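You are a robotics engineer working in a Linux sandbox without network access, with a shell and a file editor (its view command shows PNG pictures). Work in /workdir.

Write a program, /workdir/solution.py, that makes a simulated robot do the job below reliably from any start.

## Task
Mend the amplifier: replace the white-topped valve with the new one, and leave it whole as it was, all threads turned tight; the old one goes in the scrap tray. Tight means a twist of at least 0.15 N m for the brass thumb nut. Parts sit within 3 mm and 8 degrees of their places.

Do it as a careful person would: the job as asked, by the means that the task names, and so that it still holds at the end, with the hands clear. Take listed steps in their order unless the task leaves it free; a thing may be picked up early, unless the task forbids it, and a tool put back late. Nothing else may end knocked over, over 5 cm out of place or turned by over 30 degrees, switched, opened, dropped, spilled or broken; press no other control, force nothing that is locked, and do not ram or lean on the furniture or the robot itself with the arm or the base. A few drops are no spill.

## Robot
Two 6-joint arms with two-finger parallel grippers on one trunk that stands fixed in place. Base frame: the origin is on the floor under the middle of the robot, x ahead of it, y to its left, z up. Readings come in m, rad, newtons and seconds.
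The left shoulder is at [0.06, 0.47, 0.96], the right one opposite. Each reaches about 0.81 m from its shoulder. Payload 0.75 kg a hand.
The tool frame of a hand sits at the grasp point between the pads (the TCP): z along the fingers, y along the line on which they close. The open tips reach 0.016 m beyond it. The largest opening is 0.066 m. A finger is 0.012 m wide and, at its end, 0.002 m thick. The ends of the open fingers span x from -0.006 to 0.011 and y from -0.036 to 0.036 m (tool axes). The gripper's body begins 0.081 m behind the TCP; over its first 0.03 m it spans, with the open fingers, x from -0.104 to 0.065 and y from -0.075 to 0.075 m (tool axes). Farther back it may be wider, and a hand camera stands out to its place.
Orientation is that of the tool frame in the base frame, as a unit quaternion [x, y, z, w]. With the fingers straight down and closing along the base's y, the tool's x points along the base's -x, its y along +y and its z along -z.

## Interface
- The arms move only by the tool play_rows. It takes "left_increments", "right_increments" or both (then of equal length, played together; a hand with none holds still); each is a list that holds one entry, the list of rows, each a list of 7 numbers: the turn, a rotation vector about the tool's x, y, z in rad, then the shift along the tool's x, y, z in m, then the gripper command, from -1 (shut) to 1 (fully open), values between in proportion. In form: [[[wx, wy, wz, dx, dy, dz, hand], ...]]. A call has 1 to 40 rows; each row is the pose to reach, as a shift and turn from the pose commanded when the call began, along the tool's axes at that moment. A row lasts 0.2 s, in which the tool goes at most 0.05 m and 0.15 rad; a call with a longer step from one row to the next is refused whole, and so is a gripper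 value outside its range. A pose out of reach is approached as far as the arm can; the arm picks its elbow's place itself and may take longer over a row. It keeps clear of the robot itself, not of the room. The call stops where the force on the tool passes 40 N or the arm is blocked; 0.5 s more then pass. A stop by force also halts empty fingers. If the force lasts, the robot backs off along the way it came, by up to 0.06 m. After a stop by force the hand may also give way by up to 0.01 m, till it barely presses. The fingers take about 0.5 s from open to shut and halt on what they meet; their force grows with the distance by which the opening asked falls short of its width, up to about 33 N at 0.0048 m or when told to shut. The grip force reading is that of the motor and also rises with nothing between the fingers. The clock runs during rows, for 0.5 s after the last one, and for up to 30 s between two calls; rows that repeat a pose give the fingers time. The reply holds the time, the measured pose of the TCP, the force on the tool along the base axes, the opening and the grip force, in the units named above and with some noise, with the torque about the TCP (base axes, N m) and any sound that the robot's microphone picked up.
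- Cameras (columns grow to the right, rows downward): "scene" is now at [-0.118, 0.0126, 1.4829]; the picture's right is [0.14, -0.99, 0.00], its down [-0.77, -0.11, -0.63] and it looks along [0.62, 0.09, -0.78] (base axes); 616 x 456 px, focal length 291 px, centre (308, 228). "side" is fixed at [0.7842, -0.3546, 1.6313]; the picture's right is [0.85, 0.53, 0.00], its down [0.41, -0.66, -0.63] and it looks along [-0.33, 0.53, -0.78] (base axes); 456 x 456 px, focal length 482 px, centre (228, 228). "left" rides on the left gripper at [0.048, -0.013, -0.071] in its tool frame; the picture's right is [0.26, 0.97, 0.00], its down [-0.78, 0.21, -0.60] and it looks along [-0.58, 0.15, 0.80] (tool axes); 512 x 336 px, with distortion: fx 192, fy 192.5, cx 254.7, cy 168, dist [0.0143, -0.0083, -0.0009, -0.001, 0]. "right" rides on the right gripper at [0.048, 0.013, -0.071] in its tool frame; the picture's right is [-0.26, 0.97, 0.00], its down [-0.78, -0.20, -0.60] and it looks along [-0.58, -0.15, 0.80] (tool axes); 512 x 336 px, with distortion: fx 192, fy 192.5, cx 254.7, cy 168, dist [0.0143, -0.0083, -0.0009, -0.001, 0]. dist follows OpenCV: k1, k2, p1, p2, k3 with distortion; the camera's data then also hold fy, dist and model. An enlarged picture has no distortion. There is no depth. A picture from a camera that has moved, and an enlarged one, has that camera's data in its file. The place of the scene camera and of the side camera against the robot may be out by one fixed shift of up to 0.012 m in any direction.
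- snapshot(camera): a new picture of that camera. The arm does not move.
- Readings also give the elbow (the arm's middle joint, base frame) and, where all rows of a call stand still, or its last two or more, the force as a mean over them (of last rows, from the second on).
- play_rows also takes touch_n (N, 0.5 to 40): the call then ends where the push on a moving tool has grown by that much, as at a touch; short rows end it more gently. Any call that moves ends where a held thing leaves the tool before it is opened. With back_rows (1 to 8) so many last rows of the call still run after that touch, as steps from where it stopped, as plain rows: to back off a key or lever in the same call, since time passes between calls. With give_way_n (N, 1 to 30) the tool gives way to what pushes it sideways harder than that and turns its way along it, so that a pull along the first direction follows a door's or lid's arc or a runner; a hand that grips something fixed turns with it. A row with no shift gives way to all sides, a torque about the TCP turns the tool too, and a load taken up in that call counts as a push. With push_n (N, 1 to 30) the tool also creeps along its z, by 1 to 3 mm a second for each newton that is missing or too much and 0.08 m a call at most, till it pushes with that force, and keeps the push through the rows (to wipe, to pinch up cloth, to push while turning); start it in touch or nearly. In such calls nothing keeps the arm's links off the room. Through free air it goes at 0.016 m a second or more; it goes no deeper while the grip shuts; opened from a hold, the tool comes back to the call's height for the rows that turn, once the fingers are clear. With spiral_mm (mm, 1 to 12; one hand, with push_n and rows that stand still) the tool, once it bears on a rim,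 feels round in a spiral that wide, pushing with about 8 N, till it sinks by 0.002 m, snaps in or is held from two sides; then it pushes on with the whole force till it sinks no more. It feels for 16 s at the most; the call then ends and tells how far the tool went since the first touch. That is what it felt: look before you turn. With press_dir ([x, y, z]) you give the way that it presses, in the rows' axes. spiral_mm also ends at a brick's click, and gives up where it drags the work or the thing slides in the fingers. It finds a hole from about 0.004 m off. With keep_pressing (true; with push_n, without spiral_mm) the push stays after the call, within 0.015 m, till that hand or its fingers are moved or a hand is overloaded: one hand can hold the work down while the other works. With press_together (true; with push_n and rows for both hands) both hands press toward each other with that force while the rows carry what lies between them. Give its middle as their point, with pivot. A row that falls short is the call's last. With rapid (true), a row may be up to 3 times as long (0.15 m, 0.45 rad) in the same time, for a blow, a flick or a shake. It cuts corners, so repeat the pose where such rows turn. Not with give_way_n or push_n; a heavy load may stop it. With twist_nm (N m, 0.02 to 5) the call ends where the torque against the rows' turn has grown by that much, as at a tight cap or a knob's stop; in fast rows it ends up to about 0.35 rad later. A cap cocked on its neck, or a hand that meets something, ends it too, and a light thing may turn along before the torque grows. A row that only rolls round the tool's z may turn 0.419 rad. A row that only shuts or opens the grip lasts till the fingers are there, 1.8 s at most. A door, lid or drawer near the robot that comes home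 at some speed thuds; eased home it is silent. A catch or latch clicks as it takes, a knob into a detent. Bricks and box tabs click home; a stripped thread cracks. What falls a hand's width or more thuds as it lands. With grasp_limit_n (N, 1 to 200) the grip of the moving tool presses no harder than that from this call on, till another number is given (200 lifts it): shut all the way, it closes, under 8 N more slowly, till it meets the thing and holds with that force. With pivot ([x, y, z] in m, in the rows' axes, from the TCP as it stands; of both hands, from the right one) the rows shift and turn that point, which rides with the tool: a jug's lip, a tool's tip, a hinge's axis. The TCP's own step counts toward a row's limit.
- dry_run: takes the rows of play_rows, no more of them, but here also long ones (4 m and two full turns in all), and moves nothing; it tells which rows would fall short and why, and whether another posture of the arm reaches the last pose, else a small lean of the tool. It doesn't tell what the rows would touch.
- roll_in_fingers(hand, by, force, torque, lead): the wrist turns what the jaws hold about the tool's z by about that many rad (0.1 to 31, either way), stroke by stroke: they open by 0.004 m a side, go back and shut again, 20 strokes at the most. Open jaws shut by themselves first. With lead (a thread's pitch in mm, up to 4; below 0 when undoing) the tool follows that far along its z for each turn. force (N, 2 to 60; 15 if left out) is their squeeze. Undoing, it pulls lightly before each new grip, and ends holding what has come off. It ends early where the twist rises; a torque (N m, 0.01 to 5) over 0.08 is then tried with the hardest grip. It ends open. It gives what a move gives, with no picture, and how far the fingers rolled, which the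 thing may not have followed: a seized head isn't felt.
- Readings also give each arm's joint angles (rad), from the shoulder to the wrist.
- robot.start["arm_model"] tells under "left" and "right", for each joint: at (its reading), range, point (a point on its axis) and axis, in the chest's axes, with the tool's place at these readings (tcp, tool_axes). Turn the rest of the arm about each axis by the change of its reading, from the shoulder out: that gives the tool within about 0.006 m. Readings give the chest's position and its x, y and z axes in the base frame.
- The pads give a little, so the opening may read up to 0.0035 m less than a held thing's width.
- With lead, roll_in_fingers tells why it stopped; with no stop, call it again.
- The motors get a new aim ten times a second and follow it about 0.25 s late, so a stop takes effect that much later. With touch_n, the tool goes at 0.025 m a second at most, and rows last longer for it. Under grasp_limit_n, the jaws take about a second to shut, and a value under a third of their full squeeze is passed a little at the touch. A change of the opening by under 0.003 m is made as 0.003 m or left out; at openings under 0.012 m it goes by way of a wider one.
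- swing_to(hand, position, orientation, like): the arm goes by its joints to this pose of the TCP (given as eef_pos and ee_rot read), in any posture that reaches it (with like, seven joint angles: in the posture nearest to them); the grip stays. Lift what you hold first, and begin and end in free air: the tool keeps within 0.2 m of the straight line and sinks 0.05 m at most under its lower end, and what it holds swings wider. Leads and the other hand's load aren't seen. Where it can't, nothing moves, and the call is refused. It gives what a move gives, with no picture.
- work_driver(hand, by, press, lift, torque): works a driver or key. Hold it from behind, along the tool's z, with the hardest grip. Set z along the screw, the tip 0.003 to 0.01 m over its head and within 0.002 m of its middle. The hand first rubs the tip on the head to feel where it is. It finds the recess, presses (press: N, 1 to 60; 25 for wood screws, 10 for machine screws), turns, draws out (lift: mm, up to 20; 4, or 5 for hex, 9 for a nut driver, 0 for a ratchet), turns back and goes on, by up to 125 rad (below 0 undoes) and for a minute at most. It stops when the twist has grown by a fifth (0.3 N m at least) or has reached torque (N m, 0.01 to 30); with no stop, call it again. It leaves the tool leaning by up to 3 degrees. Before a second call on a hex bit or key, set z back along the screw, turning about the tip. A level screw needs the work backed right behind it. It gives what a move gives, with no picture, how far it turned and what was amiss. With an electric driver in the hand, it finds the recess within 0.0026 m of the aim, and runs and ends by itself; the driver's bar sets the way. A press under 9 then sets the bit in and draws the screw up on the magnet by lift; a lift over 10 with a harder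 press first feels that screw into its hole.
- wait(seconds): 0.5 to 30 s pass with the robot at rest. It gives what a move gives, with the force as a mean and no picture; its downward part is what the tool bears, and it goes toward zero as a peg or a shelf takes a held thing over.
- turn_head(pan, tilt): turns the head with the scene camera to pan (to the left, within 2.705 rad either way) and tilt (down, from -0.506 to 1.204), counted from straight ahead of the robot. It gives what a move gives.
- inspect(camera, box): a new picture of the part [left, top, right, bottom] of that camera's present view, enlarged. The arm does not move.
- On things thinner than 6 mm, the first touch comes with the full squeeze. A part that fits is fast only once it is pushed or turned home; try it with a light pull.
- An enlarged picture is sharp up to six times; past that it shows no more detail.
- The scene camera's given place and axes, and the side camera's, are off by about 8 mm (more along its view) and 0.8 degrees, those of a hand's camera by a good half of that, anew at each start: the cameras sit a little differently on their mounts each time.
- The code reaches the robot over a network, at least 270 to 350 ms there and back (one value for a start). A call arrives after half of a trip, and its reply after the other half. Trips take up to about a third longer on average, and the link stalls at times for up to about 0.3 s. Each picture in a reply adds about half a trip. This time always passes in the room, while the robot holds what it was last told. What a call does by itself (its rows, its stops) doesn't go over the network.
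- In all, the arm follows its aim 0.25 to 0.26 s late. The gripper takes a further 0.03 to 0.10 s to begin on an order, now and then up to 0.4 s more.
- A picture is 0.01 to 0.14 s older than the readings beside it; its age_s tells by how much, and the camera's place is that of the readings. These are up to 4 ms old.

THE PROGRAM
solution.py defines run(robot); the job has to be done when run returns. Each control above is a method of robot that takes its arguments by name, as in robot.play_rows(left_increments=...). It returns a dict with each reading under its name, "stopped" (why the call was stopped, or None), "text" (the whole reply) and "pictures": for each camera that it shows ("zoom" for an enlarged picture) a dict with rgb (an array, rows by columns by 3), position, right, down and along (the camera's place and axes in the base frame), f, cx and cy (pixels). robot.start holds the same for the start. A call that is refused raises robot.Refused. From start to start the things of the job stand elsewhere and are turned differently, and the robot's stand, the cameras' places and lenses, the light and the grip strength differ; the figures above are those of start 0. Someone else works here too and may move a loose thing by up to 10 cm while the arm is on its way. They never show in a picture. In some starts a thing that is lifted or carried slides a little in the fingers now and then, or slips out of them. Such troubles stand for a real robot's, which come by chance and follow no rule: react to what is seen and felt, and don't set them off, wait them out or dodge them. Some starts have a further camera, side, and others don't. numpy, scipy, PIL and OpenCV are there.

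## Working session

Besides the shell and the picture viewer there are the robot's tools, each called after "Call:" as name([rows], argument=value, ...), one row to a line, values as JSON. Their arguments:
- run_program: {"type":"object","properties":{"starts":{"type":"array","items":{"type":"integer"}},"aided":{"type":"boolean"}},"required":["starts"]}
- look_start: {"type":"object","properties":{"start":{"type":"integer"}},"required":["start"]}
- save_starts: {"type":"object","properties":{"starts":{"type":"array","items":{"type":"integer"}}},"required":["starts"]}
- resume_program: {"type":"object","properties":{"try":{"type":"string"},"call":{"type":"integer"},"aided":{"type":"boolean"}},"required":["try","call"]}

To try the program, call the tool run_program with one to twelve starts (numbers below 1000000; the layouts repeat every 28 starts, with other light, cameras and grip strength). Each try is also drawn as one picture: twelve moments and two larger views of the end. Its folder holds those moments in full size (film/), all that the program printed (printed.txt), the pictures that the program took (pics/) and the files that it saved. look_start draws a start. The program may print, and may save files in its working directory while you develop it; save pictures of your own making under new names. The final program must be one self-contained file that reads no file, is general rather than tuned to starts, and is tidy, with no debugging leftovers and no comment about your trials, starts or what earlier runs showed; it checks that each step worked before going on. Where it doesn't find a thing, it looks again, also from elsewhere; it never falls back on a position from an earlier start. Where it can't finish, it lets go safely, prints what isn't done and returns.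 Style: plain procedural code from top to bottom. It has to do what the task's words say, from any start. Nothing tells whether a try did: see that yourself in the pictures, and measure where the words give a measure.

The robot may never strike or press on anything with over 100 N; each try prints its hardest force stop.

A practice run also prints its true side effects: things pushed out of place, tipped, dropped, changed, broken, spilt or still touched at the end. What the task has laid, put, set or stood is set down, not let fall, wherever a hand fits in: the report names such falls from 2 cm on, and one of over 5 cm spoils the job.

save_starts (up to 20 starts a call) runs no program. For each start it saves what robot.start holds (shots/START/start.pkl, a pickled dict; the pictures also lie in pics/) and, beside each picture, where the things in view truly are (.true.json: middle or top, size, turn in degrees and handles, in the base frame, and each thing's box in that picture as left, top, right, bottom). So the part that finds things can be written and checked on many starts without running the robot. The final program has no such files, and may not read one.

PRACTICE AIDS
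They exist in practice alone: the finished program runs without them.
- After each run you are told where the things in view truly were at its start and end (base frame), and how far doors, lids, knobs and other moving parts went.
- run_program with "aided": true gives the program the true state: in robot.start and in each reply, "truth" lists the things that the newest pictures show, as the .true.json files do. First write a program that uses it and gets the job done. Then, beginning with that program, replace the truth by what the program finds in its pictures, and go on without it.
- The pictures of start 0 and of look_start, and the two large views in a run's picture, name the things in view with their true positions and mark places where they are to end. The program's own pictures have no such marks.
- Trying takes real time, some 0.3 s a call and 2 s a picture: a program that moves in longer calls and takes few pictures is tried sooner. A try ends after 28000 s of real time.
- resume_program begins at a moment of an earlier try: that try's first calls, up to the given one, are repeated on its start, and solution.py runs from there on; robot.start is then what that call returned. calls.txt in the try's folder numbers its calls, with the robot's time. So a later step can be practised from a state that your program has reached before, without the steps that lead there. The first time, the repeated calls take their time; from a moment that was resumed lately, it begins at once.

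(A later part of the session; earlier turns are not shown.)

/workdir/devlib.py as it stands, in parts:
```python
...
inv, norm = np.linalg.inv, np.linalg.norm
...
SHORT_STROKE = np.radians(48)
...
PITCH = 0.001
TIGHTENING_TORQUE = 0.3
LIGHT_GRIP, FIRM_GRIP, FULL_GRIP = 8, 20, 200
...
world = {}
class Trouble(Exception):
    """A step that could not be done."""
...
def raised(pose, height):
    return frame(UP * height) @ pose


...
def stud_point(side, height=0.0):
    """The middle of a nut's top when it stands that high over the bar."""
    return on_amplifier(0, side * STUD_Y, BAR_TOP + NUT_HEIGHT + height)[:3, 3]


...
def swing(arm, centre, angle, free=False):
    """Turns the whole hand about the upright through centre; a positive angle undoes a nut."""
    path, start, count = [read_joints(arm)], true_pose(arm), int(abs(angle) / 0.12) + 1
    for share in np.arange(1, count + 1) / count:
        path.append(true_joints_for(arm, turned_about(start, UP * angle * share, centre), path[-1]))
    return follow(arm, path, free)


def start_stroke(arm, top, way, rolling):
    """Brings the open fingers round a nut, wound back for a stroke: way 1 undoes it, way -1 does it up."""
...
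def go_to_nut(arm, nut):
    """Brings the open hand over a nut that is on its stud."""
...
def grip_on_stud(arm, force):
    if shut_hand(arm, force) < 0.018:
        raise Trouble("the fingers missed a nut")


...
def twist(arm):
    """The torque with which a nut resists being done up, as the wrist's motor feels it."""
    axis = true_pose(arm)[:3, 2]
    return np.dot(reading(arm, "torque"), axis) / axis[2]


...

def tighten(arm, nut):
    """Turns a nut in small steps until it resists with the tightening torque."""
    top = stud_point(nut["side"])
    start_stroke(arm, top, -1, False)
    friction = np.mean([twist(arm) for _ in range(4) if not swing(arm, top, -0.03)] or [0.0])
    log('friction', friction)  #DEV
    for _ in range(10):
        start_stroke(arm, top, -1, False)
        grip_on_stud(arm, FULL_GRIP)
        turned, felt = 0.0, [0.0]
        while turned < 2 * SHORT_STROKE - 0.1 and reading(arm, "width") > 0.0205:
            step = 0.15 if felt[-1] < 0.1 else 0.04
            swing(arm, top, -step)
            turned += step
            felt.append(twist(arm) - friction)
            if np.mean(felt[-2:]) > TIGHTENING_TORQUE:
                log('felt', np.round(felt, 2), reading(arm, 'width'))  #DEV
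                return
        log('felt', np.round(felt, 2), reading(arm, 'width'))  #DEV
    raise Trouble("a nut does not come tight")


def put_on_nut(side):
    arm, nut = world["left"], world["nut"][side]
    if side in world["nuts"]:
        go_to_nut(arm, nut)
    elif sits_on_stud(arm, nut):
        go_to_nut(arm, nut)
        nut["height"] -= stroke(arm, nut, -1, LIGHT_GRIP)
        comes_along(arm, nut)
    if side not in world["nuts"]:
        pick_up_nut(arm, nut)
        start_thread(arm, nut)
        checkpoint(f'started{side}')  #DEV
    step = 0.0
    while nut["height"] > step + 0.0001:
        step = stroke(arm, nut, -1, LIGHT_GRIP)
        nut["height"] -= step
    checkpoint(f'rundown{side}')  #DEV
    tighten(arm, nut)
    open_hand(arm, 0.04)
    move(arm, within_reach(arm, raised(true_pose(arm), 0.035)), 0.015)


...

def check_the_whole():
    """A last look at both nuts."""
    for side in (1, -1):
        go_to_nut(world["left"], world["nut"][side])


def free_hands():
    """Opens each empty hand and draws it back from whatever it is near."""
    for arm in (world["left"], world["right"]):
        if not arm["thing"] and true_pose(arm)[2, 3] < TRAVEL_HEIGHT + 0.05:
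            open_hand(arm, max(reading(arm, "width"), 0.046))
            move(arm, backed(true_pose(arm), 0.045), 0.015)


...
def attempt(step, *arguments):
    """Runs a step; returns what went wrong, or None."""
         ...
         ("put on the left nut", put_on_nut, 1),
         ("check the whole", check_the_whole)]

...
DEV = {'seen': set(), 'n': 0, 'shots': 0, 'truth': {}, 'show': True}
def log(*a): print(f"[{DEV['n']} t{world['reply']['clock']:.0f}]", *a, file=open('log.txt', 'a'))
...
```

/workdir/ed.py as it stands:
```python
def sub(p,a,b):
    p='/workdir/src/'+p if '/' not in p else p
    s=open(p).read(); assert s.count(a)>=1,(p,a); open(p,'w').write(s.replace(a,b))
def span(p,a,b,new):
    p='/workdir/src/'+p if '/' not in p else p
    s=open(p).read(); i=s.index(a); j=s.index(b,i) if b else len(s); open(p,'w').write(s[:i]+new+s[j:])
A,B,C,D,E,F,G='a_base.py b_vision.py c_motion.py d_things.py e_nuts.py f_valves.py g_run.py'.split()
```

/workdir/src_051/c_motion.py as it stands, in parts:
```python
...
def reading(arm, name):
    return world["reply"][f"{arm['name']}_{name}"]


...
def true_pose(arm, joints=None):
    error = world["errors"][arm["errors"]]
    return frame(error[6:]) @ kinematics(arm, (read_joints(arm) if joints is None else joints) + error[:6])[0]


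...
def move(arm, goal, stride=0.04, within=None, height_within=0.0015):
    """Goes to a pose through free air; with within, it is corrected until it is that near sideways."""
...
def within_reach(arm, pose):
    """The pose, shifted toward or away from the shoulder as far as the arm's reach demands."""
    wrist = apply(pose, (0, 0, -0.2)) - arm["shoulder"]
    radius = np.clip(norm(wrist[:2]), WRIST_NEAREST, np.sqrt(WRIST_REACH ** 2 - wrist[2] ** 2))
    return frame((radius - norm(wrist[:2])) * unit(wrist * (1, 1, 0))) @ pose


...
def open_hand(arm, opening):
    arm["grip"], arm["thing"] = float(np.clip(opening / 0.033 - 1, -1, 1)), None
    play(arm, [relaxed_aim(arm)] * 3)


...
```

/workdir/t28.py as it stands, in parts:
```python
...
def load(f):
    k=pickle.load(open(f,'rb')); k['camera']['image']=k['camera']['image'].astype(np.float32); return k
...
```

```bash
cd /workdir && cat src/d_things.py
```

```text
def sighted_place(arm, point):
    """Sights the amplifier around a point given in its frame."""
    for width, reach in ((380, 0.01), (512, 0.03)):
        if sight_amplifier(arm, photograph(arm, apply(world["amplifier"], point), width), reach):
            return
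    find_amplifier(arm)
    raise Trouble("the amplifier was not where it had been")


# ---------------------------------------------------------------- finding loose things

def list_things():
    """What is known of each loose thing. Postures place its middle over the surface that it rests on."""
    turns = [spin(angle) for angle in np.radians(np.arange(0, 180, 6))]
    on_rim = [turn @ frame(axes=rotation((0, np.pi / 2, 0))) @ frame((0, 0, 0.005)) for turn in turns[::2]]
    propped = [spin(angle) @ frame(axes=rotation(tilt)) for angle in np.radians(np.arange(0, 360, 9))
               for tilt in ((0.45, 0, 0), (0, 0.8, 0), (0, 1.5, 0))]
    lying = [spin(angle) @ frame(axes=rotation((0, np.pi / 2 + slant, 0))) @ frame((0, 0, -0.05))
             for angle in np.radians(np.arange(0, 360, 10)) for slant in (-0.25, 0, 0.25)]
    common = {"middle": (0, 0, 0), "slants": [0], "turns": [-0.1, 0, 0.1], "flips": [0], "pose": None, "lost": True}
    world["nut"] = {side: dict(common, name="nut", model=NUT, marks=marks(NUT, [None, DARK, YELLOW]), size=0.055,
                               postures={0.009: [frame((0, 0, 0.005))], 0.012: on_rim}, middle=(0, 0, -0.005),
                               width=0.023, turns=[0], flips=[0, np.pi], side=side, height=0.0)
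                    for side in (-1, 1)}
    world["bar"] = dict(common, name="bar", model=BAR, marks=BAR, size=0.24, postures={BAR_THICKNESS: turns, 0.025: propped},
                        width=BAR_WIDTH - 0.0025)
    world["tray"] = dict(common, name="tray", model=TRAY, marks=marks(TRAY, [None, None, YELLOW]), size=0.2,
                         postures={0.026: turns}, slants=[-0.15, 0, 0.15])
    for name, model, cues in (("old valve", OLD_VALVE, [DULL, BRIGHT, None, DULL]),
                              ("new valve", NEW_VALVE, [DULL, DULL, None, BRIGHT, BRIGHT, BLUE])):
        world[name] = dict(common, name=name, model=model, marks=marks(model, cues), size=0.16, width=0.028,
                           postures={0.011: lying, 0.05: [frame((0, 0, -0.05))]}, middle=(0, 0, 0.05),
                           slants=np.arange(-3, 4) * 0.15, turns=[-0.2, 0, 0.2], flips=[0, np.pi])


def other_arm(arm):
    return world["left" if arm is world["right"] else "right"]


def middle_of(thing):
    return apply(thing["pose"], thing["middle"])


def close_up(arm, thing, pose):
    """A picture that just takes in a thing at that pose."""
    middle = apply(pose, thing["middle"])
    distance = norm(middle - (true_pose(arm) @ arm["mount"])[:3, 3])
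    camera = photograph(arm, middle, np.clip(230 * thing["size"] / distance, 90, 512), thing)
    camera["screens"] += placed(true_pose(other_arm(arm)), whole_fingers(reading(other_arm(arm), "width")))
    keep(camera, thing['name'].replace(' ', ''), guess=pose)  #DEV
    return camera


def settle_either_way(camera, thing, guess, spread):
    """Also tries the thing end for end.

    A nut's plain top fits either side of it, so seeing its collar counts more. A valve seen along its axis
    fits any round thing, so that does not count at all.
    """
    fits = []
    for flip in thing["flips"]:
        flipped = turned_about(guess, guess[:3, 0] * flip, apply(guess, thing["middle"]))
        pose, quality = settle(camera, thing, flipped, spread)
        facing = unit(apply(inv(pose), camera["pose"][:3, 3]) - thing["middle"])[2]
        if thing["name"].endswith("valve") and not -0.85 < facing < 0.975:
            quality = 0.0
        fits.append((quality - 0.05 * facing * (thing["name"] == "nut"), pose, quality))
    return max(fits, key=lambda f: f[0])[1:]


def sight(arm, thing):
    """Takes a new look at a thing where it was last seen; returns how far it is from there, or None."""
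    judge = settle_either_way if thing["lost"] or thing["name"] == "nut" else settle
    pose, quality = judge(close_up(arm, thing, thing["pose"]), thing, thing["pose"], (0.006, 0.1))
    shift = norm(apply(pose, thing["middle"]) - middle_of(thing))
    log('sight', thing['name'], np.round(quality, 2), np.round(difference(pose @ frame(thing['middle']), thing['pose'] @ frame(thing['middle'])) * [1e3, 1e3, 1e3, 57, 57, 57], 1))  #DEV
    thing["lost"] = quality < CONVINCING
    if thing["lost"]:
        return None
    thing["pose"] = pose
    return shift


def whiteness(camera, pose):
    """How bright the darker parts of a valve's top are, against the brightest things in the picture."""
    points = apply(pose, lathe([(0.004, 0.0935), (0.009, 0.0915), (0.012, 0.088)]))
    facing = (points - apply(pose, (0, 0, 0.08))) @ unit(camera["pose"][:3, 3] - points.mean(axis=0))
    shades = sample(camera["image"], project(camera, points[facing > np.median(facing)])[None]).min(axis=2)
    return np.percentile(shades, 30) / np.percentile(camera["image"], 97)


def is_other(thing, camera, pose):
    """Whether what was found at a pose is another thing of the same shape."""
    middle = apply(pose, thing["middle"])
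    if thing["name"] == "nut":
        twin = world["nut"][-thing["side"]]
        return not twin["lost"] and norm(middle_of(twin) - middle) < 0.02
    if thing["name"].endswith("valve"):
        log('whiteness', np.round(whiteness(camera, pose), 2))  #DEV
        seated = any(norm(seat(side, 0.05)[:3, 3] - middle) < 0.035 for side in world["valves"])
        return seated or (whiteness(camera, pose) > WHITE) != (thing is world["old valve"])
    return False


def likely_poses(arm, thing, spot):
    """Searches one picture of the surroundings of a spot, and checks the best places in enlarged pictures."""
    camera, found = photograph(arm, spot, 400), []
    keep(camera, 'search', spot=spot)  #DEV
    camera["screens"] += screens(placed(world["amplifier"], amplifier_model()))
    for level, low, high in LEVELS:
        for height, postures in thing["postures"].items():
            centre = np.r_[spot[:2], on_amplifier(z=level + height)[2, 3]]
            for guess in candidates(camera, thing["marks"], postures, centre, 0.346, 3):
                place = apply(inv(world["amplifier"]) @ guess, thing["middle"])[:2]
                if (place < low).any() or (place > high).any():
                    continue
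                view = close_up(arm, thing, guess)
                pose, quality = settle_either_way(view, thing, guess, (0.01, 0.2))
                log('checked', thing['name'], np.round(quality, 2), np.round(apply(pose, thing['middle']), 3))  #DEV
                if quality > 0.55 and not is_other(thing, view, pose):
                    if quality > 0.8:
                        return [pose]
                    found.append((quality, pose))
    return [pose for _, pose in sorted(found, key=lambda f: -f[0])]


def find(arm, thing):
    """Searches the bench for a thing, from where it was last seen outward, twice over with the hand turned."""
    stand_by(other_arm(arm))
    if not arm["thing"]:
        open_hand(arm, 0.066)
    last = on_amplifier(0.05, -0.22) if thing["pose"] is None else thing["pose"]
    first = np.r_[apply(last, thing["middle"])[:2], BENCH_HEIGHT]
    spots = [on_amplifier(x, y)[:3, 3] for x in (-0.06, 0.14) for y in (-0.42, -0.22, -0.02, 0.18)]
    spots = [spot for spot in spots if norm((spot - arm["shoulder"])[:2]) < 0.78]
    for turn in (0.0, np.sign(arm["shoulder"][1])):
        for spot in [first] + sorted(spots, key=lambda spot: norm(spot - first)):
            look_at(arm, spot, 0.26, turn)
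            for pose in likely_poses(arm, thing, spot):
                flip = thing is world["bar"] and pose[:3, 1] @ last[:3, 1] < 0
                thing["pose"] = pose @ spin(np.pi * flip)
                look_at(arm, middle_of(thing), 0.15, turn)
                if sight(arm, thing) is not None:
                    return
    raise Trouble(f"the {thing['name']} was not found")


# ---------------------------------------------------------------- picking up and setting down

def take_hold(arm, thing, force):
    """Shuts the fingers on a thing; returns whether they met it."""
    width = shut_hand(arm, force)
    log('took', thing['name'], width)  #DEV
    if abs(width - thing["width"]) > 0.004:
        return False
    arm["thing"], arm["held"] = thing, inv(true_pose(arm)) @ thing["pose"]
    return True


def measure_hold(arm):
    """Looks at how the held thing sits in the fingers."""
    thing = arm["thing"]
    camera = close_up(arm, thing, true_pose(arm) @ arm["held"])
    camera.update(pose=arm["mount"], screens=placed(inv(camera["tool"]), camera["screens"]))
    held, quality = settle(camera, thing, arm["held"], (0.004, 0.06))
    log('hold', thing['name'], np.round(quality, 2), np.round(difference(held @ frame(thing['middle']), arm['held'] @ frame(thing['middle'])) * [1e3, 1e3, 1e3, 57, 57, 57], 1), 'at', np.round(held[:3, 3] * 1e3, 1), np.round(held[:3, 2], 3))  #DEV
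    if quality < 0.35:
        raise Trouble(f"the {thing['name']} is not seen clearly in the hand")
    if quality > 0.6:
        arm["held"] = held if thing is world["bar"] else squared(held, np.array([0, 1, 0]))


def pick_up(arm, thing, grips, force):
    """Picks up a loose thing with the best of the grips that the function grips offers."""
    misses = 0
    for _ in range(8):
        if arm["thing"] is thing:
            return
        if thing["lost"]:
            find(arm, thing)
        options = grips(arm, thing, misses)
        opening = thing["width"] + 0.018
        grip = choose(arm, options, opening)
        travel(arm, backed(grip, 0.045))
        open_hand(arm, opening)
        grip = inv(thing["pose"]) @ grip
        shift = sight(arm, thing)
        if shift is None or shift > 0.015:
            continue
        move(arm, backed(thing["pose"] @ grip, 0.02), 0.01, 0.001)
        if sight(arm, thing) is None:
            continue
        grip = thing["pose"] @ grip
        move(arm, backed(grip, 0.012), 0.01, 0.001)
        if advance(arm, grip, grip[:3, 2]):
            open_hand(arm, thing["width"] + 0.008)
            advance(arm, grip, grip[:3, 2])
        if take_hold(arm, thing, force):
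            nudge(arm, 0.025 * UP, 0.008)
            measure_hold(arm)
        else:
            misses += 1
            open_hand(arm, opening)
            move(arm, backed(true_pose(arm), 0.04), 0.015)
    if arm["thing"] is not thing:
        raise Trouble(f"the {thing['name']} could not be picked up")


def set_down(arm, goal, room=0.018):
    """Lowers the held thing until it rests, lets go and draws back."""
    travel(arm, raised(goal, 0.035))
    move(arm, raised(goal, 0.008), 0.01, 0.0015, 0.003)
    if not advance(arm, raised(goal, -0.02)):
        raise Trouble(f"the {arm['thing']['name']} met nothing to rest on")
    let_go(arm, room)


def let_go(arm, room=0.018, back=0.035):
    thing = arm["thing"]
    play(arm, [relaxed_aim(arm)] * 2)
    thing.update(pose=true_pose(arm) @ arm["held"], lost=False)
    open_hand(arm, thing["width"] + room)
    move(arm, backed(true_pose(arm), back), 0.015)


def approach(arm, goal, target):
    """Comes down over a pose on the amplifier, sighting it around target; returns where that pose then is."""
    goal = inv(world["amplifier"]) @ goal
    travel(arm, within_reach(arm, raised(world["amplifier"] @ goal, 0.05)))
    sighted_place(arm, target)
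    move(arm, within_reach(arm, raised(world["amplifier"] @ goal, 0.025)))
    sighted_place(arm, target)
    return world["amplifier"] @ goal
```

```bash
cd /workdir && cp -r src src_054 && for d in runs/051_start*; do echo $d; grep -A40 "STEP check" $d/log.txt | grep "sight nut"; done; grep -h "felt" runs/051_start4[12]/log.txt | cut -c1-200; python3 t33.py runs/054_start* | awk '{print $1,$9,$10}' | sort | uniq -c | sort -rn | head
```

```text
runs/051_start41
[641 t1223] sight nut 0.92 [ 0.3 -0.1 -0.9  0.  -0.3  0.2]
[648 t1232] sight nut 0.91 [ 0.1  0.1 -0.5 -0.2 -0.3  0.4]
runs/051_start42
[995 t1836] sight nut 0.93 [ 0.5 -0.1 -0.9  0.2 -0.3 -0.9]
[1002 t1846] sight nut 0.87 [ 1.4 -1.  -1.7  0.1  0.   2.7]
runs/051_start45
[734 t1379] sight nut 0.87 [ 0.5 -0.1 -0.8  0.3 -0.5 -0.8]
[741 t1388] sight nut 0.83 [ 1.4 -0.8 -2.1 -0.1  0.3 -1. ]
runs/051_start47
[677 t1199] sight nut 0.92 [ 0.2 -0.1 -0.7  0.  -0.4  0.7]
[684 t1208] sight nut 0.87 [-0.1  0.4 -0.2 -0.4 -0.3 -0.5]
runs/051_start48
[598 t1110] sight nut 0.93 [ 0.5 -0.2 -1.  -0.1 -0.3 -0.3]
[605 t1120] sight nut 0.93 [-0.7  0.6 -0.8 -0.4 -0.6  4. ]
runs/051_start51
[903 t1800] sight nut 0.88 [ 0.4 -0.2 -1.   0.  -0.3 -0.1]
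[910 t1810] sight nut 0.76 [ 1.1 -0.6 -1.   0.   0.1 -0.1]
runs/051_start52
[823 t1676] sight nut 0.92 [ 0.6  0.3 -0.7  0.2 -0.2  0.1]
[830 t1686] sight nut 0.9 [ 0.7 -0.7 -1.2  0.1 -0.1  1.6]
runs/051_start55
[636 t1159] sight nut 0.93 [ 0.4 -0.1 -0.9 -0.1 -0.3 -0.5]
[643 t1168] sight nut 0.94 [-0.2  0.4 -0.2 -0.3 -0.4  0.9]
runs/051_start61
[604 t1154] sight nut 0.94 [ 0.4 -0.2 -0.9 -0.  -0.3  0.2]
[611 t1163] sight nut 0.92 [ 0.6 -0.3 -0.7 -0.1 -0.2  1.4]
[502 t979] felt [0.   0.06 0.02 0.05 0.03 0.04 0.01 0.06 0.   0.01 0.06 0.06] 0.0237
[518 t1005] felt [0.   0.01 0.02 0.08 0.09 0.1  0.03 0.17 0.19 0.29 0.22 0.33 0.31] 0.023
[612 t1182] felt [ 0.    0.05 -0.01  0.    0.01 -0.03 -0.01  0.   -0.01 -0.05  0.07 -0.03] 0.0234
[632 t1213] felt [0.   0.02 0.03 0.03 0.04 0.05 0.05 0.02 0.26 0.29 0.24 0.2  0.33 0.26 0.28 0.29 0.34] 0.0234
[745 t1427] felt [ 0.   -0.07 -0.06 -0.03 -0.   -0.04  0.05 -0.02  0.07 -0.    0.05  0.09] 0.0221
[760 t1452] felt [ 0.   -0.08  0.02  0.06 -0.08 -0.1  -0.    0.07 -0.11 -0.07 -0.07  0.06] 0.0221
[775 t1477] felt [ 0.   -0.04 -0.02  0.04 -0.01 -0.01  0.   -0.11  0.05  0.01  0.02  0.03] 0.0221
[801 t1516] felt [ 0.   -0.01  0.03 -0.02 -0.03 -0.07  0.04  0.12  0.15  0.13  0.17  0.19  0.2   0.3   0.22  0.28  0.3   0.28  0.22  0.28  0.12  0.  ] 0.0235
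[826 t1552] felt [0.   0.12 0.15 0.15 0.15 0.12 0.12 0.1  0.08 0.05 0.08 0.06 0.09 0.13 0.09 0.14 0.16 0.14 0.11 0.1  0.13 0.09] 0.0242
[866 t1608] felt [ 0.   -0.02  0.25  0.21  0.19  0.2   0.2   0.2   0.22  0.16  0.2   0.2   0.2   0.19  0.19  0.22  0.31  0.2   0.25  0.17  0.22  0.24  0.21  0.19  0.21  0.21  0.2   0.24  0.23  0.21  0
[876 t1624] felt [0.   0.19 0.15 0.29 0.28 0.4 ] 0.0223
[967 t1797] felt [ 0.    0.04 -0.02 -0.03  0.04  0.02 -0.02  0.02  0.03  0.    0.01  0.04] 0.0235
[986 t1826] felt [ 0.    0.01 -0.01  0.02  0.02  0.   -0.01  0.12  0.19  0.19  0.22  0.23  0.28  0.28  0.34] 0.0235
     20 start51 ff 33
     20 start42 ff 33
      1 start51 ff 34
      1 start42 ff 32
```

```bash
cd /workdir && python3 - <<'EOF'
from ed import *
span(E, 'def tighten(arm, nut):', 'def put_on_nut(side):', '''def stands_firm(arm, nut):
    """Gives a nut one stroke with the hardest grip, and tells whether it is tight.

    A tight nut stays behind while the hand turns on: the twist rises and its rim forces the fingers apart.
    """
    top = stud_point(nut["side"])
    start_stroke(arm, top, -1, False)
    grip_on_stud(arm, FULL_GRIP)
    widths, twists = [reading(arm, "width")], []
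    trace(arm, nut, True)  #DEV
    for _ in range(14):
        swing(arm, top, -SHORT_STROKE / 7.5)
        widths.append(reading(arm, "width"))
        twists.append(twist(arm))
        trace(arm, nut)  #DEV
        if widths[-1] - min(widths) > 0.001 and max(twists[-3:]) > TIGHTENING_TORQUE:
            log('firm', *DEV.pop('trace'))  #DEV
            return True
        if widths[-1] < 0.0205:
            log('slid', *DEV.pop('trace'))  #DEV
            go_to_nut(arm, nut)
            break
    log('free', *DEV.pop('trace', []))  #DEV
    return False


def tighten(arm, nut):
    if not any(stands_firm(arm, nut) for _ in range(15)):
        raise Trouble("a nut does not come tight")
    nut["height"] = 0.0
    open_hand(arm, 0.04)
    go_to_nut(arm, nut)
    if nut["pose"][2, 3] > stud_point(nut["side"], 0.002)[2]:
        raise Trouble("a nut stands clear of the bar")


''')
sub(E, '''    tighten(arm, nut)
    open_hand(arm, 0.04)
    move(arm, within_reach(arm, raised(true_pose(arm), 0.035)), 0.015)
''', '''    tighten(arm, nut)
''')
sub(A, 'TIGHTENING_TORQUE = 0.3', 'TIGHTENING_TORQUE = 0.25')
EOF
sed -n 1,5p lg.sh; grep -n "def travel" -A14 src/c_motion.py | head -5; python3 - <<'EOF'
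import json,glob
f=glob.glob('/workdir/shots/*/pics/*left.true.json') or glob.glob('/workdir/shots/*/*left.true.json')
d=json.load(open(f[0])); 
print([t for t in (d if isinstance(d,list) else d.get('things',d)) if 'nut' in str(t)][:1])
EOF
```

```text
#!/bin/bash
grep -v "fingers\|candidate\|gripped\|] move \|surprise\|left the tool" $1/log.txt | sed 's/np.float64//g; s/  */ /g' | cut -c1-${2:-170} | awk '/ amp /{a=a" "$NF; next} {if(a!=""){print "   amp"a; a=""} print} END{if(a!="")print "   amp"a}'
224:def travel(arm, goal):
225-    """Goes up, across and down to a pose, by way of the home pose if the straight way is barred."""
226-    start = true_pose(arm)
227-    if norm((goal - start)[:2, 3]) > 0.03 or norm(difference(goal, start)[3:]) > 0.3:
228-        stations = [aloft(arm, start), aloft(arm, goal)]
[{'name': 'brass thumb nut', 'centre': [0.33, 0.175, 0.939], 'size': [0.025, 0.025, 0.014], 'yaw': -90.0, 'tilt': 0, 'foot_top_z': [0.932, 0.946], 'box': [243, 91, 262, 112]}]
```

```bash
cd /workdir && python3 - <<'EOF'
from ed import *
span(E, 'def tighten(arm, nut):', 'def put_on_nut(side):', '''def tighten(arm, nut):
    """Turns a nut until it stands firm, and looks whether it then lies on the bar."""
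    for _ in range(15):
        if stands_firm(arm, nut):
            break
    else:
        raise Trouble("a nut does not come tight")
    nut["height"] = 0.0
    go_to_nut(arm, nut)
    if nut["pose"][2, 3] > stud_point(nut["side"], 0.002)[2]:
        raise Trouble("a nut stands clear of the bar")


''')
sub(E, '''def put_on_nut(side):
''', '''def put_on_nut(side):
    """Takes a nut from wherever it is to being tight on its stud."""
''')
span(G, 'def check_the_whole():', 'def free_hands():', '')
sub(G, '''         ("check the whole", check_the_whole)]''', '''         ("go over the right nut again", put_on_nut, -1),
         ("go over the left nut again", put_on_nut, 1)]''')
EOF
cat >> dev.py <<'EOF'

def true_yaw(side):
    ts = [t for t in world['reply'].get('truth', []) if 'nut' in t['name'] and norm(np.array(t['centre'])[:2] - stud_point(side)[:2]) < 0.04]
    return '%d' % ts[0]['yaw'] if ts else ''
def trace(arm, nut, first=False):
    if first: DEV['trace'] = []
    DEV['trace'].append('%s/%d/%d' % (true_yaw(nut['side']), round(reading(arm, 'width') * 1e4) - 200, round(twist(arm) * 100)))
EOF
cat > e21.py <<'EOF'

def audit(side):
    arm, nut = world['left'], world['nut'][side]
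    go_to_nut(arm, nut)
    log('AUDIT', side)
    stands_firm(arm, nut)
    go_to_nut(arm, nut)
_job = run
def run(robot):
    _job(robot)
    if world['nuts'] == {-1, 1}:
        for side in (-1, 1): attempt(audit, side)
        attempt(stand_by, world['left'])
EOF
python3 build.py e21.py
```

```text
(no output)
```

Call:
run_program(starts=[42,66,74,68], aided=true)

```text
start 42: the program ran to its end; ended at 1870 s after 1015 calls; force stops 0; side effects: none; picture: runs/055_start42/film.png
truly, at the start (base frame, m): retainer bar middle [0.43, 0.09, 0.928], turned -90.0 degrees; valve middle [0.43, 0.122, 0.882], turned -90.0 degrees; valve middle [0.503, -0.16, 0.807], turned 165.0 degrees; brass thumb nut middle [0.43, 0.175, 0.939], turned -90.0 degrees; brass thumb nut middle [0.43, 0.005, 0.939], turned -90.0 degrees; white-topped valve middle [0.43, 0.058, 0.882], turned -90.0 degrees; scrap top [0.4, -0.12, 0.796], turned -90.0 degrees; amplifier chassis middle [0.464, 0.09, 0.865], turned -90.0 degrees; scrap tray middle [0.4, -0.12, 0.807], turned -90.0 degrees; service work board middle [0.46, 0.08, 0.793], turned -90.0 degrees
truly, at the end (base frame, m): retainer bar middle [0.431, 0.09, 0.928], turned -90.0 degrees; valve middle [0.43, 0.122, 0.882], turned -90.0 degrees; valve middle [0.43, 0.058, 0.882], turned -138.0 degrees; brass thumb nut middle [0.43, 0.175, 0.939], turned -177.0 degrees; brass thumb nut middle [0.43, 0.005, 0.939], turned -105.0 degrees; white-topped valve middle [0.406, -0.118, 0.812], turned -2.0 degrees; scrap top [0.401, -0.12, 0.796], turned -90.0 degrees; job sheet middle [0.45, -0.415, 0.781], its own corners [[0.365, -0.382, 0.78], [0.391, -0.484, 0.781], [0.534, -0.448, 0.78], [0.509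, -0.346, 0.78]], 100% lying open; scrap tray middle [0.401, -0.12, 0.807], turned -90.0 degrees; amplifier chassis middle [0.464, 0.09, 0.865], turned -90.0 degrees; amplifier leaflet middle [0.437, 0.609, 0.913], turned -90.0 degrees; service work board middle [0.46, 0.08, 0.793], turned -90.0 degrees
truly, parts that move: guitar blend knob turns from 0 (shut) to 300 (open) degrees: 300 at the start, 300 to 300 on the way, 300 at the end; case carrying handle turns from 0 (shut) to 90 (open) degrees: 0 at the start, 0 to 0 on the way, 0 at the end; guitar tone knob turns from 0 (shut) to 300 (open) degrees: 300 at the start, 300 to 300 on the way, 300 at the end
The amplifier is mended.

start 66: the program ran to its end; ended at 1800 s after 921 calls; force stops 0; side effects: none; picture: runs/055_start66/film.png
truly, at the start (base frame, m): retainer bar middle [0.48, 0.14, 0.928], turned -90.0 degrees; valve middle [0.48, 0.172, 0.882], turned -90.0 degrees; valve middle [0.547, -0.113, 0.807], turned -43.0 degrees; brass thumb nut middle [0.48, 0.225, 0.939], turned -90.0 degrees; brass thumb nut middle [0.48, 0.055, 0.939], turned -90.0 degrees; white-topped valve middle [0.48, 0.108, 0.882], turned -90.0 degrees; scrap top [0.45, -0.07, 0.796], turned -90.0 degrees; scrap tray middle [0.45, -0.07, 0.807], turned -90.0 degrees; amplifier chassis middle [0.514, 0.14, 0.865], turned -90.0 degrees; service work board middle [0.51, 0.13, 0.793], turned -90.0 degrees
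truly, at the end (base frame, m): retainer bar middle [0.48, 0.14, 0.928], turned -90.0 degrees; valve middle [0.48, 0.172, 0.882], turned -90.0 degrees; valve middle [0.479, 0.108, 0.882], turned 148.0 degrees; brass thumb nut middle [0.48, 0.225, 0.939], turned -167.0 degrees; brass thumb nut middle [0.479, 0.055, 0.939], turned -92.0 degrees; white-topped valve middle [0.446, -0.065, 0.811], turned 0.0 degrees; scrap top [0.45, -0.07, 0.796], turned -90.0 degrees; job sheet middle [0.5, -0.365, 0.781], its own corners [[0.416, -0.332, 0.78], [0.441, -0.434, 0.781], [0.584, -0.398, 0.78], [0.559, -0.296, 0.78]], 100% lying open; amplifier chassis middle [0.513, 0.14, 0.865], turned -90.0 degrees; scrap tray middle [0.45, -0.07, 0.807], turned -90.0 degrees; service work board middle [0.51, 0.13, 0.793], turned -90.0 degrees
truly, parts that move: guitar blend knob turns from 0 (shut) to 300 (open) degrees: 300 at the start, 300 to 300 on the way, 300 at the end; case carrying handle turns from 0 (shut) to 90 (open) degrees: 0 at the start, 0 to 0 on the way, 0 at the end; guitar tone knob turns from 0 (shut) to 300 (open) degrees: 300 at the start, 300 to 300 on the way, 300 at the end; test button slides from 0 (shut) to 2 (open) mm: -0 at the start, -0 to -0 on the way, -0 at the end
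The amplifier is mended.

start 74: the program ran to its end; ended at 1860 s after 997 calls; force stops 1, the hardest at 40 N; side effects: none; picture: runs/055_start74/film.png
truly, at the start (base frame, m): retainer bar middle [0.38, 0.04, 0.928], turned -90.0 degrees; valve middle [0.38, 0.072, 0.882], turned -90.0 degrees; valve middle [0.545, -0.206, 0.801], turned -61.0 degrees; brass thumb nut middle [0.38, 0.125, 0.939], turned -90.0 degrees; brass thumb nut middle [0.38, -0.045, 0.939], turned -90.0 degrees; white-topped valve middle [0.38, 0.008, 0.882], turned -90.0 degrees; scrap top [0.361, -0.185, 0.796], turned -54.0 degrees; scrap tray middle [0.361, -0.185, 0.807], turned -54.0 degrees; amplifier chassis middle [0.414, 0.04, 0.865], turned -90.0 degrees; service work board middle [0.41, 0.03, 0.793], turned -90.0 degrees; lithium cell middle [0.6, -0.33, 0.819], turned -10.0 degrees; yellow guitar plug middle [0.609, -0.225, 0.787], turned 62.0 degrees; job sheet middle [0.4, -0.465, 0.781], its own corners [[0.316, -0.432, 0.78], [0.341, -0.534, 0.781], [0.484, -0.498, 0.78], [0.459, -0.396, 0.78]], 100% lying open
truly, at the end (base frame, m): retainer bar middle [0.38, 0.041, 0.928], turned -91.0 degrees; valve middle [0.38, 0.072, 0.882], turned -90.0 degrees; valve middle [0.38, 0.008, 0.882], turned 120.0 degrees; brass thumb nut middle [0.38, 0.125, 0.939], turned 174.0 degrees; brass thumb nut middle [0.38, -0.045, 0.939], turned -158.0 degrees; white-topped valve middle [0.357, -0.184, 0.812], turned 36.0 degrees; scrap top [0.362, -0.185, 0.796], turned -54.0 degrees; scrap tray middle [0.362, -0.185, 0.807], turned -54.0 degrees; amplifier leaflet middle [0.39, 0.542, 0.913], turned -86.0 degrees; job sheet middle [0.4, -0.465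, 0.781], its own corners [[0.316, -0.432, 0.78], [0.341, -0.534, 0.781], [0.484, -0.498, 0.78], [0.459, -0.396, 0.78]], 100% lying open; amplifier chassis middle [0.414, 0.04, 0.865], turned -90.0 degrees; lithium cell middle [0.6, -0.33, 0.819], turned -10.0 degrees; lithium cell middle [0.6, -0.39, 0.819], turned 30.0 degrees; truss rod wrench middle [0.601, 0.379, 0.8], turned -8.0 degrees; service work board middle [0.41, 0.03, 0.793], turned -90.0 degrees; dusting cloth middle [0.649, 0.392, 0.842], its own corners [[0.607, 0.388, 0.81], [0.653, 0.342, 0.838], [0.71, 0.41, 0.845], [0.652, 0.372, 0.843]], 66% lying open
truly, parts that move: guitar tone knob turns from 0 (shut) to 300 (open) degrees: 300 at the start, 300 to 300 on the way, 300 at the end; guitar blend knob turns from 0 (shut) to 300 (open) degrees: 300 at the start, 300 to 300 on the way, 300 at the end; case carrying handle turns from 0 (shut) to 90 (open) degrees: 0 at the start, 0 to 0 on the way, 0 at the end
The amplifier is mended.

start 68: the program ran to its end; ended at 1188 s after 642 calls; force stops 1, the hardest at 40 N; side effects: va bar on the floor; picture: runs/055_start68/film.png
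truly, at the start (base frame, m): retainer bar middle [0.43, 0.09, 0.928], turned -90.0 degrees; valve middle [0.43, 0.122, 0.882], turned -90.0 degrees; valve middle [0.556, -0.226, 0.795], turned -98.0 degrees; brass thumb nut middle [0.43, 0.175, 0.939], turned -90.0 degrees; brass thumb nut middle [0.43, 0.005, 0.939], turned -90.0 degrees; white-topped valve middle [0.43, 0.058, 0.882], turned -90.0 degrees; scrap top [0.437, -0.173, 0.796], turned 38.0 degrees; scrap tray middle [0.437, -0.173, 0.807], turned 38.0 degrees; amplifier chassis middle [0.464, 0.09, 0.865], turned -90.0 degrees; service work board middle [0.46, 0.08, 0.793], turned -90.0 degrees
truly, at the end (base frame, m): retainer bar middle [0.354, -0.006, 0.004], turned -127.0 degrees; valve middle [0.43, 0.122, 0.882], turned -90.0 degrees; valve middle [0.43, 0.058, 0.882], turned -43.0 degrees; brass thumb nut middle [0.524, 0.287, 0.799], turned -159.0 degrees; brass thumb nut middle [0.418, 0.284, 0.799], turned -68.0 degrees; white-topped valve middle [0.443, -0.174, 0.811], turned -53.0 degrees; scrap top [0.437, -0.173, 0.796], turned 38.0 degrees; scrap tray middle [0.437, -0.173, 0.807], turned 38.0 degrees; job sheet middle [0.45, -0.415, 0.781], its own corners [[0.365, -0.382, 0.78], [0.391, -0.484, 0.781], [0.534, -0.448, 0.78], [0.509, -0.346, 0.78]], 100% lying open; amplifier chassis middle [0.464, 0.09, 0.865], turned -90.0 degrees; amplifier leaflet middle [0.449, 0.608, 0.913], turned -95.0 degrees; service work board middle [0.46, 0.08, 0.793], turned -90.0 degrees
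truly, parts that move: case carrying handle turns from 0 (shut) to 90 (open) degrees: 0 at the start, 0 to 0 on the way, 0 at the end; guitar blend knob turns from 0 (shut) to 300 (open) degrees: 300 at the start, 300 to 300 on the way, 300 at the end; guitar tone knob turns from 0 (shut) to 300 (open) degrees: 300 at the start, 300 to 300 on the way, 300 at the end; test button slides from 0 (shut) to 2 (open) mm: -0 at the start, -0 to -0 on the way, -0 at the end; guitar volume knob turns from 0 (shut) to 300 (open) degrees: 300 at the start, 300 to 300 on the way, 300 at the end
put on the bar: the amplifier was not where it had been
put on the bar: the bar met nothing to rest on
put on the bar: the bar met nothing to rest on
put on the bar: the bar met nothing to rest on
put on the bar: the bar met nothing to rest on
Not done: put on the bar, put on the right nut, put on the left nut, go over the right nut again, go over the left nut again
```

```bash
cd /workdir; ./lg.sh runs/055_start68 230 | grep -v "CHECKPOINT" | sed 's/([-0-9.]*,[-0-9.]*)//g' | awk '/STEP take off the bar/{p=1} /STEP scrap/{p=0} /STEP put on the bar/{p=1} p' | head -120
```

```text
[236 t523] STEP take off the bar
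   amp 0.95 0.94
[245 t539] took bar 0.0348
[246 t539] hold bar 0.89 [-0.4 -1.2 -0.1 -1. 0.1 -0.1] at [ 3.7 -0.2 -3.9] [-0.001 -0.027 -1. ]
[246 t539] bar ends [-1.2 -0.4 0.1 0.1 -1. 0.1] 0.0
[250 t545] lags (no touch) 0.6 2.5 4.3 5.4
[251 t545] hold bar 0.88 [ 0. -0. -0. -0. -0.2 -0.1] at [ 3.7 -0.2 -3.9] [ 0.001 -0.027 -1. ]
[251 t545] bar ends [-0.9 -0.3 2.7 0.2 0.1 0. ] 2.4
[255 t550] lags (no touch) -0.4 1.1 -1.0 0.5
[256 t550] hold bar 0.9 [ 0.1 -0. -0. -0.2 -0.6 -0.1] at [ 3.8 -0.3 -4. ] [ 0.011 -0.031 -0.999]
[256 t550] bar ends [-0.8 -0.1 9.9 -0.4 -0. -0.1] 9.4
[259 t555] lags (no touch) -1.2 -3.3 -0.7
[260 t555] hold bar 0.88 [ 0.2 0.1 -0.4 0.5 -1.4 -0.3] at [ 4. -0.2 -4.4] [ 0.035 -0.022 -0.999]
[260 t555] bar ends [ 1.8 -1. 18.5 -1.5 0.4 0.2] 16.3
[263 t560] lags (no touch) 1.0 -2.2 -0.7
[264 t560] hold bar 0.89 [-0. 0. -0.1 0.3 0. 0. ] at [ 4. -0.2 -4.5] [ 0.035 -0.017 -0.999]
[264 t560] bar ends [ 0.2 -0.5 25.1 0.2 0.3 -0. ] 24.7
[273 t578] lags -1.2 -0.1 0.8 3.1 5.5 [-3.7, 1.3, 11.6]
[425 t864] STEP put on the bar
[425 t864] chose -2.33 lean 23.0 yaw 1.0 crowding {4: (0.1)}
[430 t874] sight bar 0.98 [ 0.7 -1.2 -0.2 -0.3 0.4 -0.2]
[433 t878] sight bar 0.96 [ 0.1 -0.2 -0. 0.2 -0.1 -0. ]
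[443 t891] lags (no touch) -0.3 -0.5 -0.6 -0.7 -0.3
[444 t893] took bar 0.0365
[446 t895] hold bar 0.64 [ 1. -1.1 -0.8 -0. -0.2 0.2] at [-2.8 -0.2 -1.4] [-0.383 -0.004 -0.924]
   amp 0.77 0.86
[453 t908] hold bar 0.57 [-0.2 0.2 0.1 -1.6 -0.6 0.5] at [-3. 0. -1.3] [-0.373 -0.033 -0.927]
[469 t930] lags 0.3 -4.4 -3.6 -2.9 -3.8 -3.3 -3.8 -3.6 -4.2 -2.0 0.4 2.7 5.2 [4.1, -1.8, 16.2]
[470 t930] hold bar 0.63 [-15.6 -0.6 7.6 -4.6 0.9 1.9] at [-18.4 -0.8 6.1] [-0.396 -0.091 -0.914]
[470 t930] bar [ -0.2 -18.1 -1.2 0.2 -5.5 0. ]
   amp 0.84
[473 t934] hold bar 0.64 [-7.3 -0.7 3.3 -4.4 -0.4 1.9] at [-25.7 -1.5 9.4] [-0.385 -0.174 -0.906]
[486 t954] lags -2.2 -0.7 -2.3 -1.6 -0.1 0.2 0.2 2.6 4.9 [6.5, -2.0, 11.5]
[487 t954] hold bar 0.63 [ 4.1 -0.3 0.6 -0.4 5.7 0.2] at [-21.6 -1.8 10. ] [-0.473 -0.181 -0.862]
[487 t954] bar [-0.3 2.6 6.7 4.7 -0.8 -0.9]
   amp 0.94
[490 t958] hold bar 0.64 [-0.8 -0.4 0.5 -1.8 0. 1. ] at [-22.5 -2.2 10.5] [-0.469 -0.216 -0.856]
[505 t979] lags 2.0 1.5 1.8 1.1 0.2 1.7 1.9 2.8 4.4 6.6 [2.6, -1.0, 9.6]
[506 t979] hold bar 0.77 [ 2.2 -0.5 0.9 0.6 5.7 -0.4] at [-20.2 -2.7 11.4] [-0.554 -0.204 -0.807]
[506 t979] bar [ 0.3 -0. 6.5 4.6 0.6 -1. ]
   amp 0.9
[509 t982] hold bar 0.79 [-0.2 0.6 -0.2 2.5 0.1 -1.6] at [-20.4 -2.1 11.3] [-0.56 -0.153 -0.814]
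[521 t1000] lags 0.4 -0.1 -1.2 -0.5 -0.8 0.3 0.5 1.3 3.8 6.3 [5.4, -1.7, 11.1]
[522 t1000] hold bar 0.85 [ 2.2 -1.5 0.6 -1.6 5.2 1.2] at [-18.2 -3.6 11.9] [-0.628 -0.187 -0.755]
[522 t1000] bar [-0.8 0.9 6.7 4.7 -1.9 -0.7]
   amp 0.0 0.0 0.57 0.61 0.5 0.59 0.4 0.48 0.5 0.46 0.41 0.42 0.82 0.76 0.81 0.6
[534 t1032] TROUBLE put_on_bar the amplifier was not where it had been
[534 t1032] STEP put on the bar
[534 t1032] chose 6.75 lean 45.0 yaw -98.0 crowding {9: (7.0)}
[550 t1062] lags (no touch) 0.3 -0.7 0.0 -0.7 0.4 1.5 1.5 0.5 0.7 0.8 -1.0 0.7
[550 t1062] TROUBLE put_on_bar the bar met nothing to rest on
[550 t1062] STEP put on the bar
[550 t1062] chose 6.81 lean 45.0 yaw -98.0 crowding {9: (7.0)}
[564 t1081] lags (no touch) 1.8 0.4 -0.3 1.1 0.7 0.7 0.9 0.5 0.4 0.8 -0.3 0.2
[564 t1081] TROUBLE put_on_bar the bar met nothing to rest on
[564 t1081] STEP put on the bar
[564 t1081] chose 7.39 lean 45.0 yaw -98.0 crowding {9: (7.0)}
[578 t1100] lags (no touch) -0.3 0.4 0.4 0.5 -0.1 -0.1 -0.3 -0.3 -0.2 0.2 0.3 -0.2
[578 t1100] TROUBLE put_on_bar the bar met nothing to rest on
[578 t1100] STEP put on the bar
[578 t1100] chose 7.29 lean 45.0 yaw -98.0 crowding {9: (7.0)}
[592 t1118] lags (no touch) -1.5 0.1 -1.2 -0.7 0.4 0.2 -0.6 0.6 -0.7 0.1 0.3 -1.8
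[592 t1118] TROUBLE put_on_bar the bar met nothing to rest on
[592 t1118] chose 6.49 lean 45.0 yaw -98.0 crowding {9: (7.0)}
[605 t1136] lags (no touch) 0.4 0.0 0.3 0.9 0.8 1.2 1.5 -0.1 0.0 1.7 1.3
[605 t1136] TROUBLE empty_hand the bar met nothing to rest on
[637 t1177] SAID left out of reach :: left hand out of reach, approached as far as the arm can: row 2 (row 2: the arm would meet the robot's body; short by 0.003 m and 0.0 rad) | stops so far: 1, the hardest at 40 N
[637 t1177] lags 1.3 1.4 0.5 -0.5 0.9 -0.6 -0.7 1.1 -0.0 0.5 0.8 0.9 1.5 -0.1 1.6(0.7,0
[639 t1180] SAID left None :: heard: thud | stops so far: 1, the hardest at 40 N
```

```bash
cd /workdir && for s in 42 66 74; do echo == $s; grep "firm\|] free\|slid\|AUDIT\|STEP put on the .* nut\|STEP go over\|TROUBLE\|SAID.*force" runs/055_start$s/log.txt | grep -v "free$" | cut -c1-260; done
```

```text
== 42
[507 t979] STEP put on the right nut
[698 t1374] free -117/23/2 -123/23/-2 -129/23/6 -136/23/-4 -142/21/-4 -149/23/0 -155/21/4 -161/21/3 -168/21/-9 -175/21/-4 178/21/-8 171/21/-9 164/21/-9 157/21/-11 150/21/-4
[718 t1403] free 152/23/-5 145/23/-12 139/23/-5 133/23/-8 127/23/0 121/23/-4 114/23/-8 108/23/-6 101/23/-7 95/23/-7 88/23/-6 82/23/2 75/23/-2 69/23/8 62/23/4
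[737 t1431] free 63/23/-2 57/23/3 50/23/3 45/23/0 38/23/1 32/23/-2 26/23/-7 20/23/-7 13/23/-6 7/23/-13 0/23/-10 -7/23/-16 -13/23/-11 -20/23/-1 -25/23/10
[756 t1459] free -25/21/1 -31/21/12 -37/21/20 -41/23/34 -46/23/41 -48/28/32 -54/28/-1 -61/28/2 -67/28/9 -74/28/10 -80/28/8 -87/28/15 -93/28/14 -99/28/14 -105/28/13
[768 t1478] firm -105/33/-2 -105/38/30 -105/38/19 -105/38/9 -105/30/-13 -105/23/0 -105/21/24 -105/26/39 -105/33/38
[774 t1483] STEP put on the left nut
[874 t1667] free -1/35/0 -8/35/7 -14/35/8 -20/35/5 -26/35/4 -33/35/9 -39/35/5 -46/35/6 -52/33/4 -59/33/7 -65/33/10 -71/33/6 -77/33/8 -84/33/8 -90/33/11
[892 t1693] free -91/35/1 -97/35/7 -103/35/7 -109/35/6 -116/35/6 -122/35/4 -128/35/5 -134/35/9 -140/35/11 -146/35/14 -152/35/17 -157/35/25 -162/35/37 -165/35/41 -165/38/37
[904 t1711] firm -165/38/-1 -165/35/4 -165/26/-8 -165/21/31 -168/23/46 -171/23/56 -173/28/52 -174/30/43 -174/35/42
[910 t1717] STEP go over the right nut again
[930 t1747] firm -105/33/1 -105/38/31 -105/38/17 -105/38/12 -105/33/2 -105/28/-15 -105/21/36 -105/28/43 -105/35/35
[936 t1753] STEP go over the left nut again
[954 t1781] firm -174/38/7 -174/38/28 -174/35/12 -174/30/1 -174/23/8 -175/21/47 -175/28/50 -176/33/43
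[968 t1800] AUDIT -1
[980 t1820] firm -105/33/0 -105/38/24 -105/40/15 -105/38/7 -105/33/-7 -105/26/-8 -105/23/37 -105/30/27 -105/35/23
[993 t1835] AUDIT 1
[1007 t1858] firm -176/38/7 -176/38/24 -176/38/14 -176/33/8 -176/23/-3 -176/21/23 -176/23/49 -177/28/39 -177/30/42 -177/35/35
== 66
[474 t999] STEP put on the right nut
[638 t1349] free -158/24/-2 -163/24/-2 -170/24/-4 -176/24/-5 178/24/9 172/24/4 165/24/-5 159/24/2 153/24/1 147/24/4 141/24/4 134/24/4 128/24/7 122/24/7 116/24/6
[656 t1375] free 116/21/0 110/21/8 104/21/-2 98/21/4 92/21/1 86/21/3 81/21/5 74/21/5 68/21/2 63/21/7 57/21/11 50/21/-2 44/21/6 37/21/-9 31/21/-9
[674 t1402] free 30/24/4 22/24/1 16/24/7 10/24/8 4/24/5 -2/24/5 -8/24/14 -14/24/5 -20/24/10 -26/24/9 -32/24/11 -39/24/-4 -45/24/10 -51/24/-4 -57/24/1
[684 t1418] firm -60/24/0 -66/24/16 -72/24/19 -77/24/31 -81/24/38 -85/28/41 -85/35/33
[690 t1423] STEP put on the left nut
[775 t1587] free 5/31/1 -2/31/5 -8/31/8 -14/31/7 -20/31/4 -27/31/9 -33/31/-1 -39/31/7 -45/31/9 -51/31/6 -57/31/4 -63/31/7 -69/31/7 -76/31/5 -82/31/5
[793 t1613] free -83/35/0 -89/35/8 -96/35/6 -102/35/7 -109/35/6 -115/35/6 -121/35/0 -127/35/7 -133/35/8 -139/35/17 -145/35/24 -150/35/39 -154/35/39 -155/38/35 -155/38/32
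[805 t1631] firm -155/35/-5 -155/31/6 -155/24/7 -155/21/47 -159/24/51 -162/24/59 -162/28/53 -163/35/46
[811 t1637] STEP go over the right nut again
[829 t1666] firm -85/38/-3 -85/35/15 -85/31/6 -85/24/11 -85/24/50 -89/24/53 -90/31/39 -91/35/32
[835 t1672] STEP go over the left nut again
[855 t1704] firm -163/38/-3 -163/38/20 -163/35/8 -163/24/-3 -163/21/51 -164/24/58 -164/31/52 -165/35/44
[869 t1722] AUDIT -1
[882 t1744] slid -91/38/2 -91/38/20 -91/35/17 -91/31/-3 -91/21/10 -91/21/28 -91/24/31 -92/28/26 -92/11/-9 -92/1/-2
[901 t1768] AUDIT 1
[913 t1788] firm -165/38/0 -165/38/26 -165/35/15 -165/28/5 -165/24/21 -165/24/59 -166/24/53 -166/31/46 -167/35/43
== 74
[443 t917] SAID left stopped in row 4 (left hand): the force on the tool passed its limit at 40 N (the readings are from after the stop); the commanded pose is now the measured one :: heard: snap | stops so far: 1, the hardest at 40 N | stopped in row 4 (left 
[497 t1001] STEP put on the right nut
[700 t1401] free -172/27/-4 -175/24/-11 178/24/5 172/24/-1 165/24/0 159/24/5 153/22/8 146/22/-5 140/22/7 133/22/-2 127/22/-7 120/22/6 113/22/-4 107/22/1 100/22/3
[720 t1430] free 100/24/-1 94/24/9 89/24/8 83/24/12 77/24/4 71/24/0 65/24/-2 58/24/3 52/24/-5 45/24/-7 39/24/-9 32/24/-6 25/24/-3 19/24/-8 12/24/-6
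[738 t1455] free 11/24/0 5/24/-14 -2/24/-7 -8/24/-10 -14/24/-6 -20/24/-8 -26/24/-7 -33/24/-12 -40/24/-15 -46/24/-14 -52/24/-11 -59/22/-7 -65/24/-5 -71/22/-1 -77/22/-3
[748 t1471] firm -77/22/-3 -83/22/12 -87/24/25 -92/24/35 -95/25/34 -98/30/33 -99/35/27
[754 t1476] STEP put on the left nut
[847 t1648] free -7/37/1 -13/37/8 -19/37/8 -26/37/7 -32/37/8 -38/37/5 -44/37/7 -50/37/8 -56/35/9 -62/35/6 -68/35/5 -74/35/8 -81/35/4 -87/35/7 -93/35/4
[866 t1675] free -94/37/4 -100/37/2 -105/37/7 -111/37/7 -117/37/5 -123/37/6 -129/37/3 -135/37/10 -140/37/4 -146/37/5 -152/37/7 -158/37/14 -163/37/21 -167/37/34 -168/38/32
[879 t1694] firm -168/34/-1 -168/27/4 -168/24/25 -172/24/43 -175/24/50 -179/24/60 179/27/52 179/31/42 178/37/40
[885 t1699] STEP go over the right nut again
[904 t1729] firm -99/38/-6 -99/37/10 -99/31/1 -99/25/-7 -99/22/25 -99/26/25 -100/31/25 -100/33/11
[910 t1734] STEP go over the left nut again
[929 t1763] firm 178/38/5 178/38/29 178/37/22 178/31/5 178/24/9 178/24/51 177/27/50 177/31/46 177/37/44
[943 t1781] AUDIT -1
[961 t1809] free -100/38/-4 -100/37/9 -100/33/6 -100/26/-4 -100/24/31 -104/25/14 -110/24/-2 -116/24/3 -123/24/4 -129/24/-7 -135/24/7 -141/24/10 -146/24/12 -152/24/20 -157/24/18
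[975 t1826] AUDIT 1
[989 t1848] firm 176/38/3 176/38/28 176/37/22 176/33/13 176/26/-6 176/21/33 176/24/58 175/27/58 175/31/50 174/35/46
```

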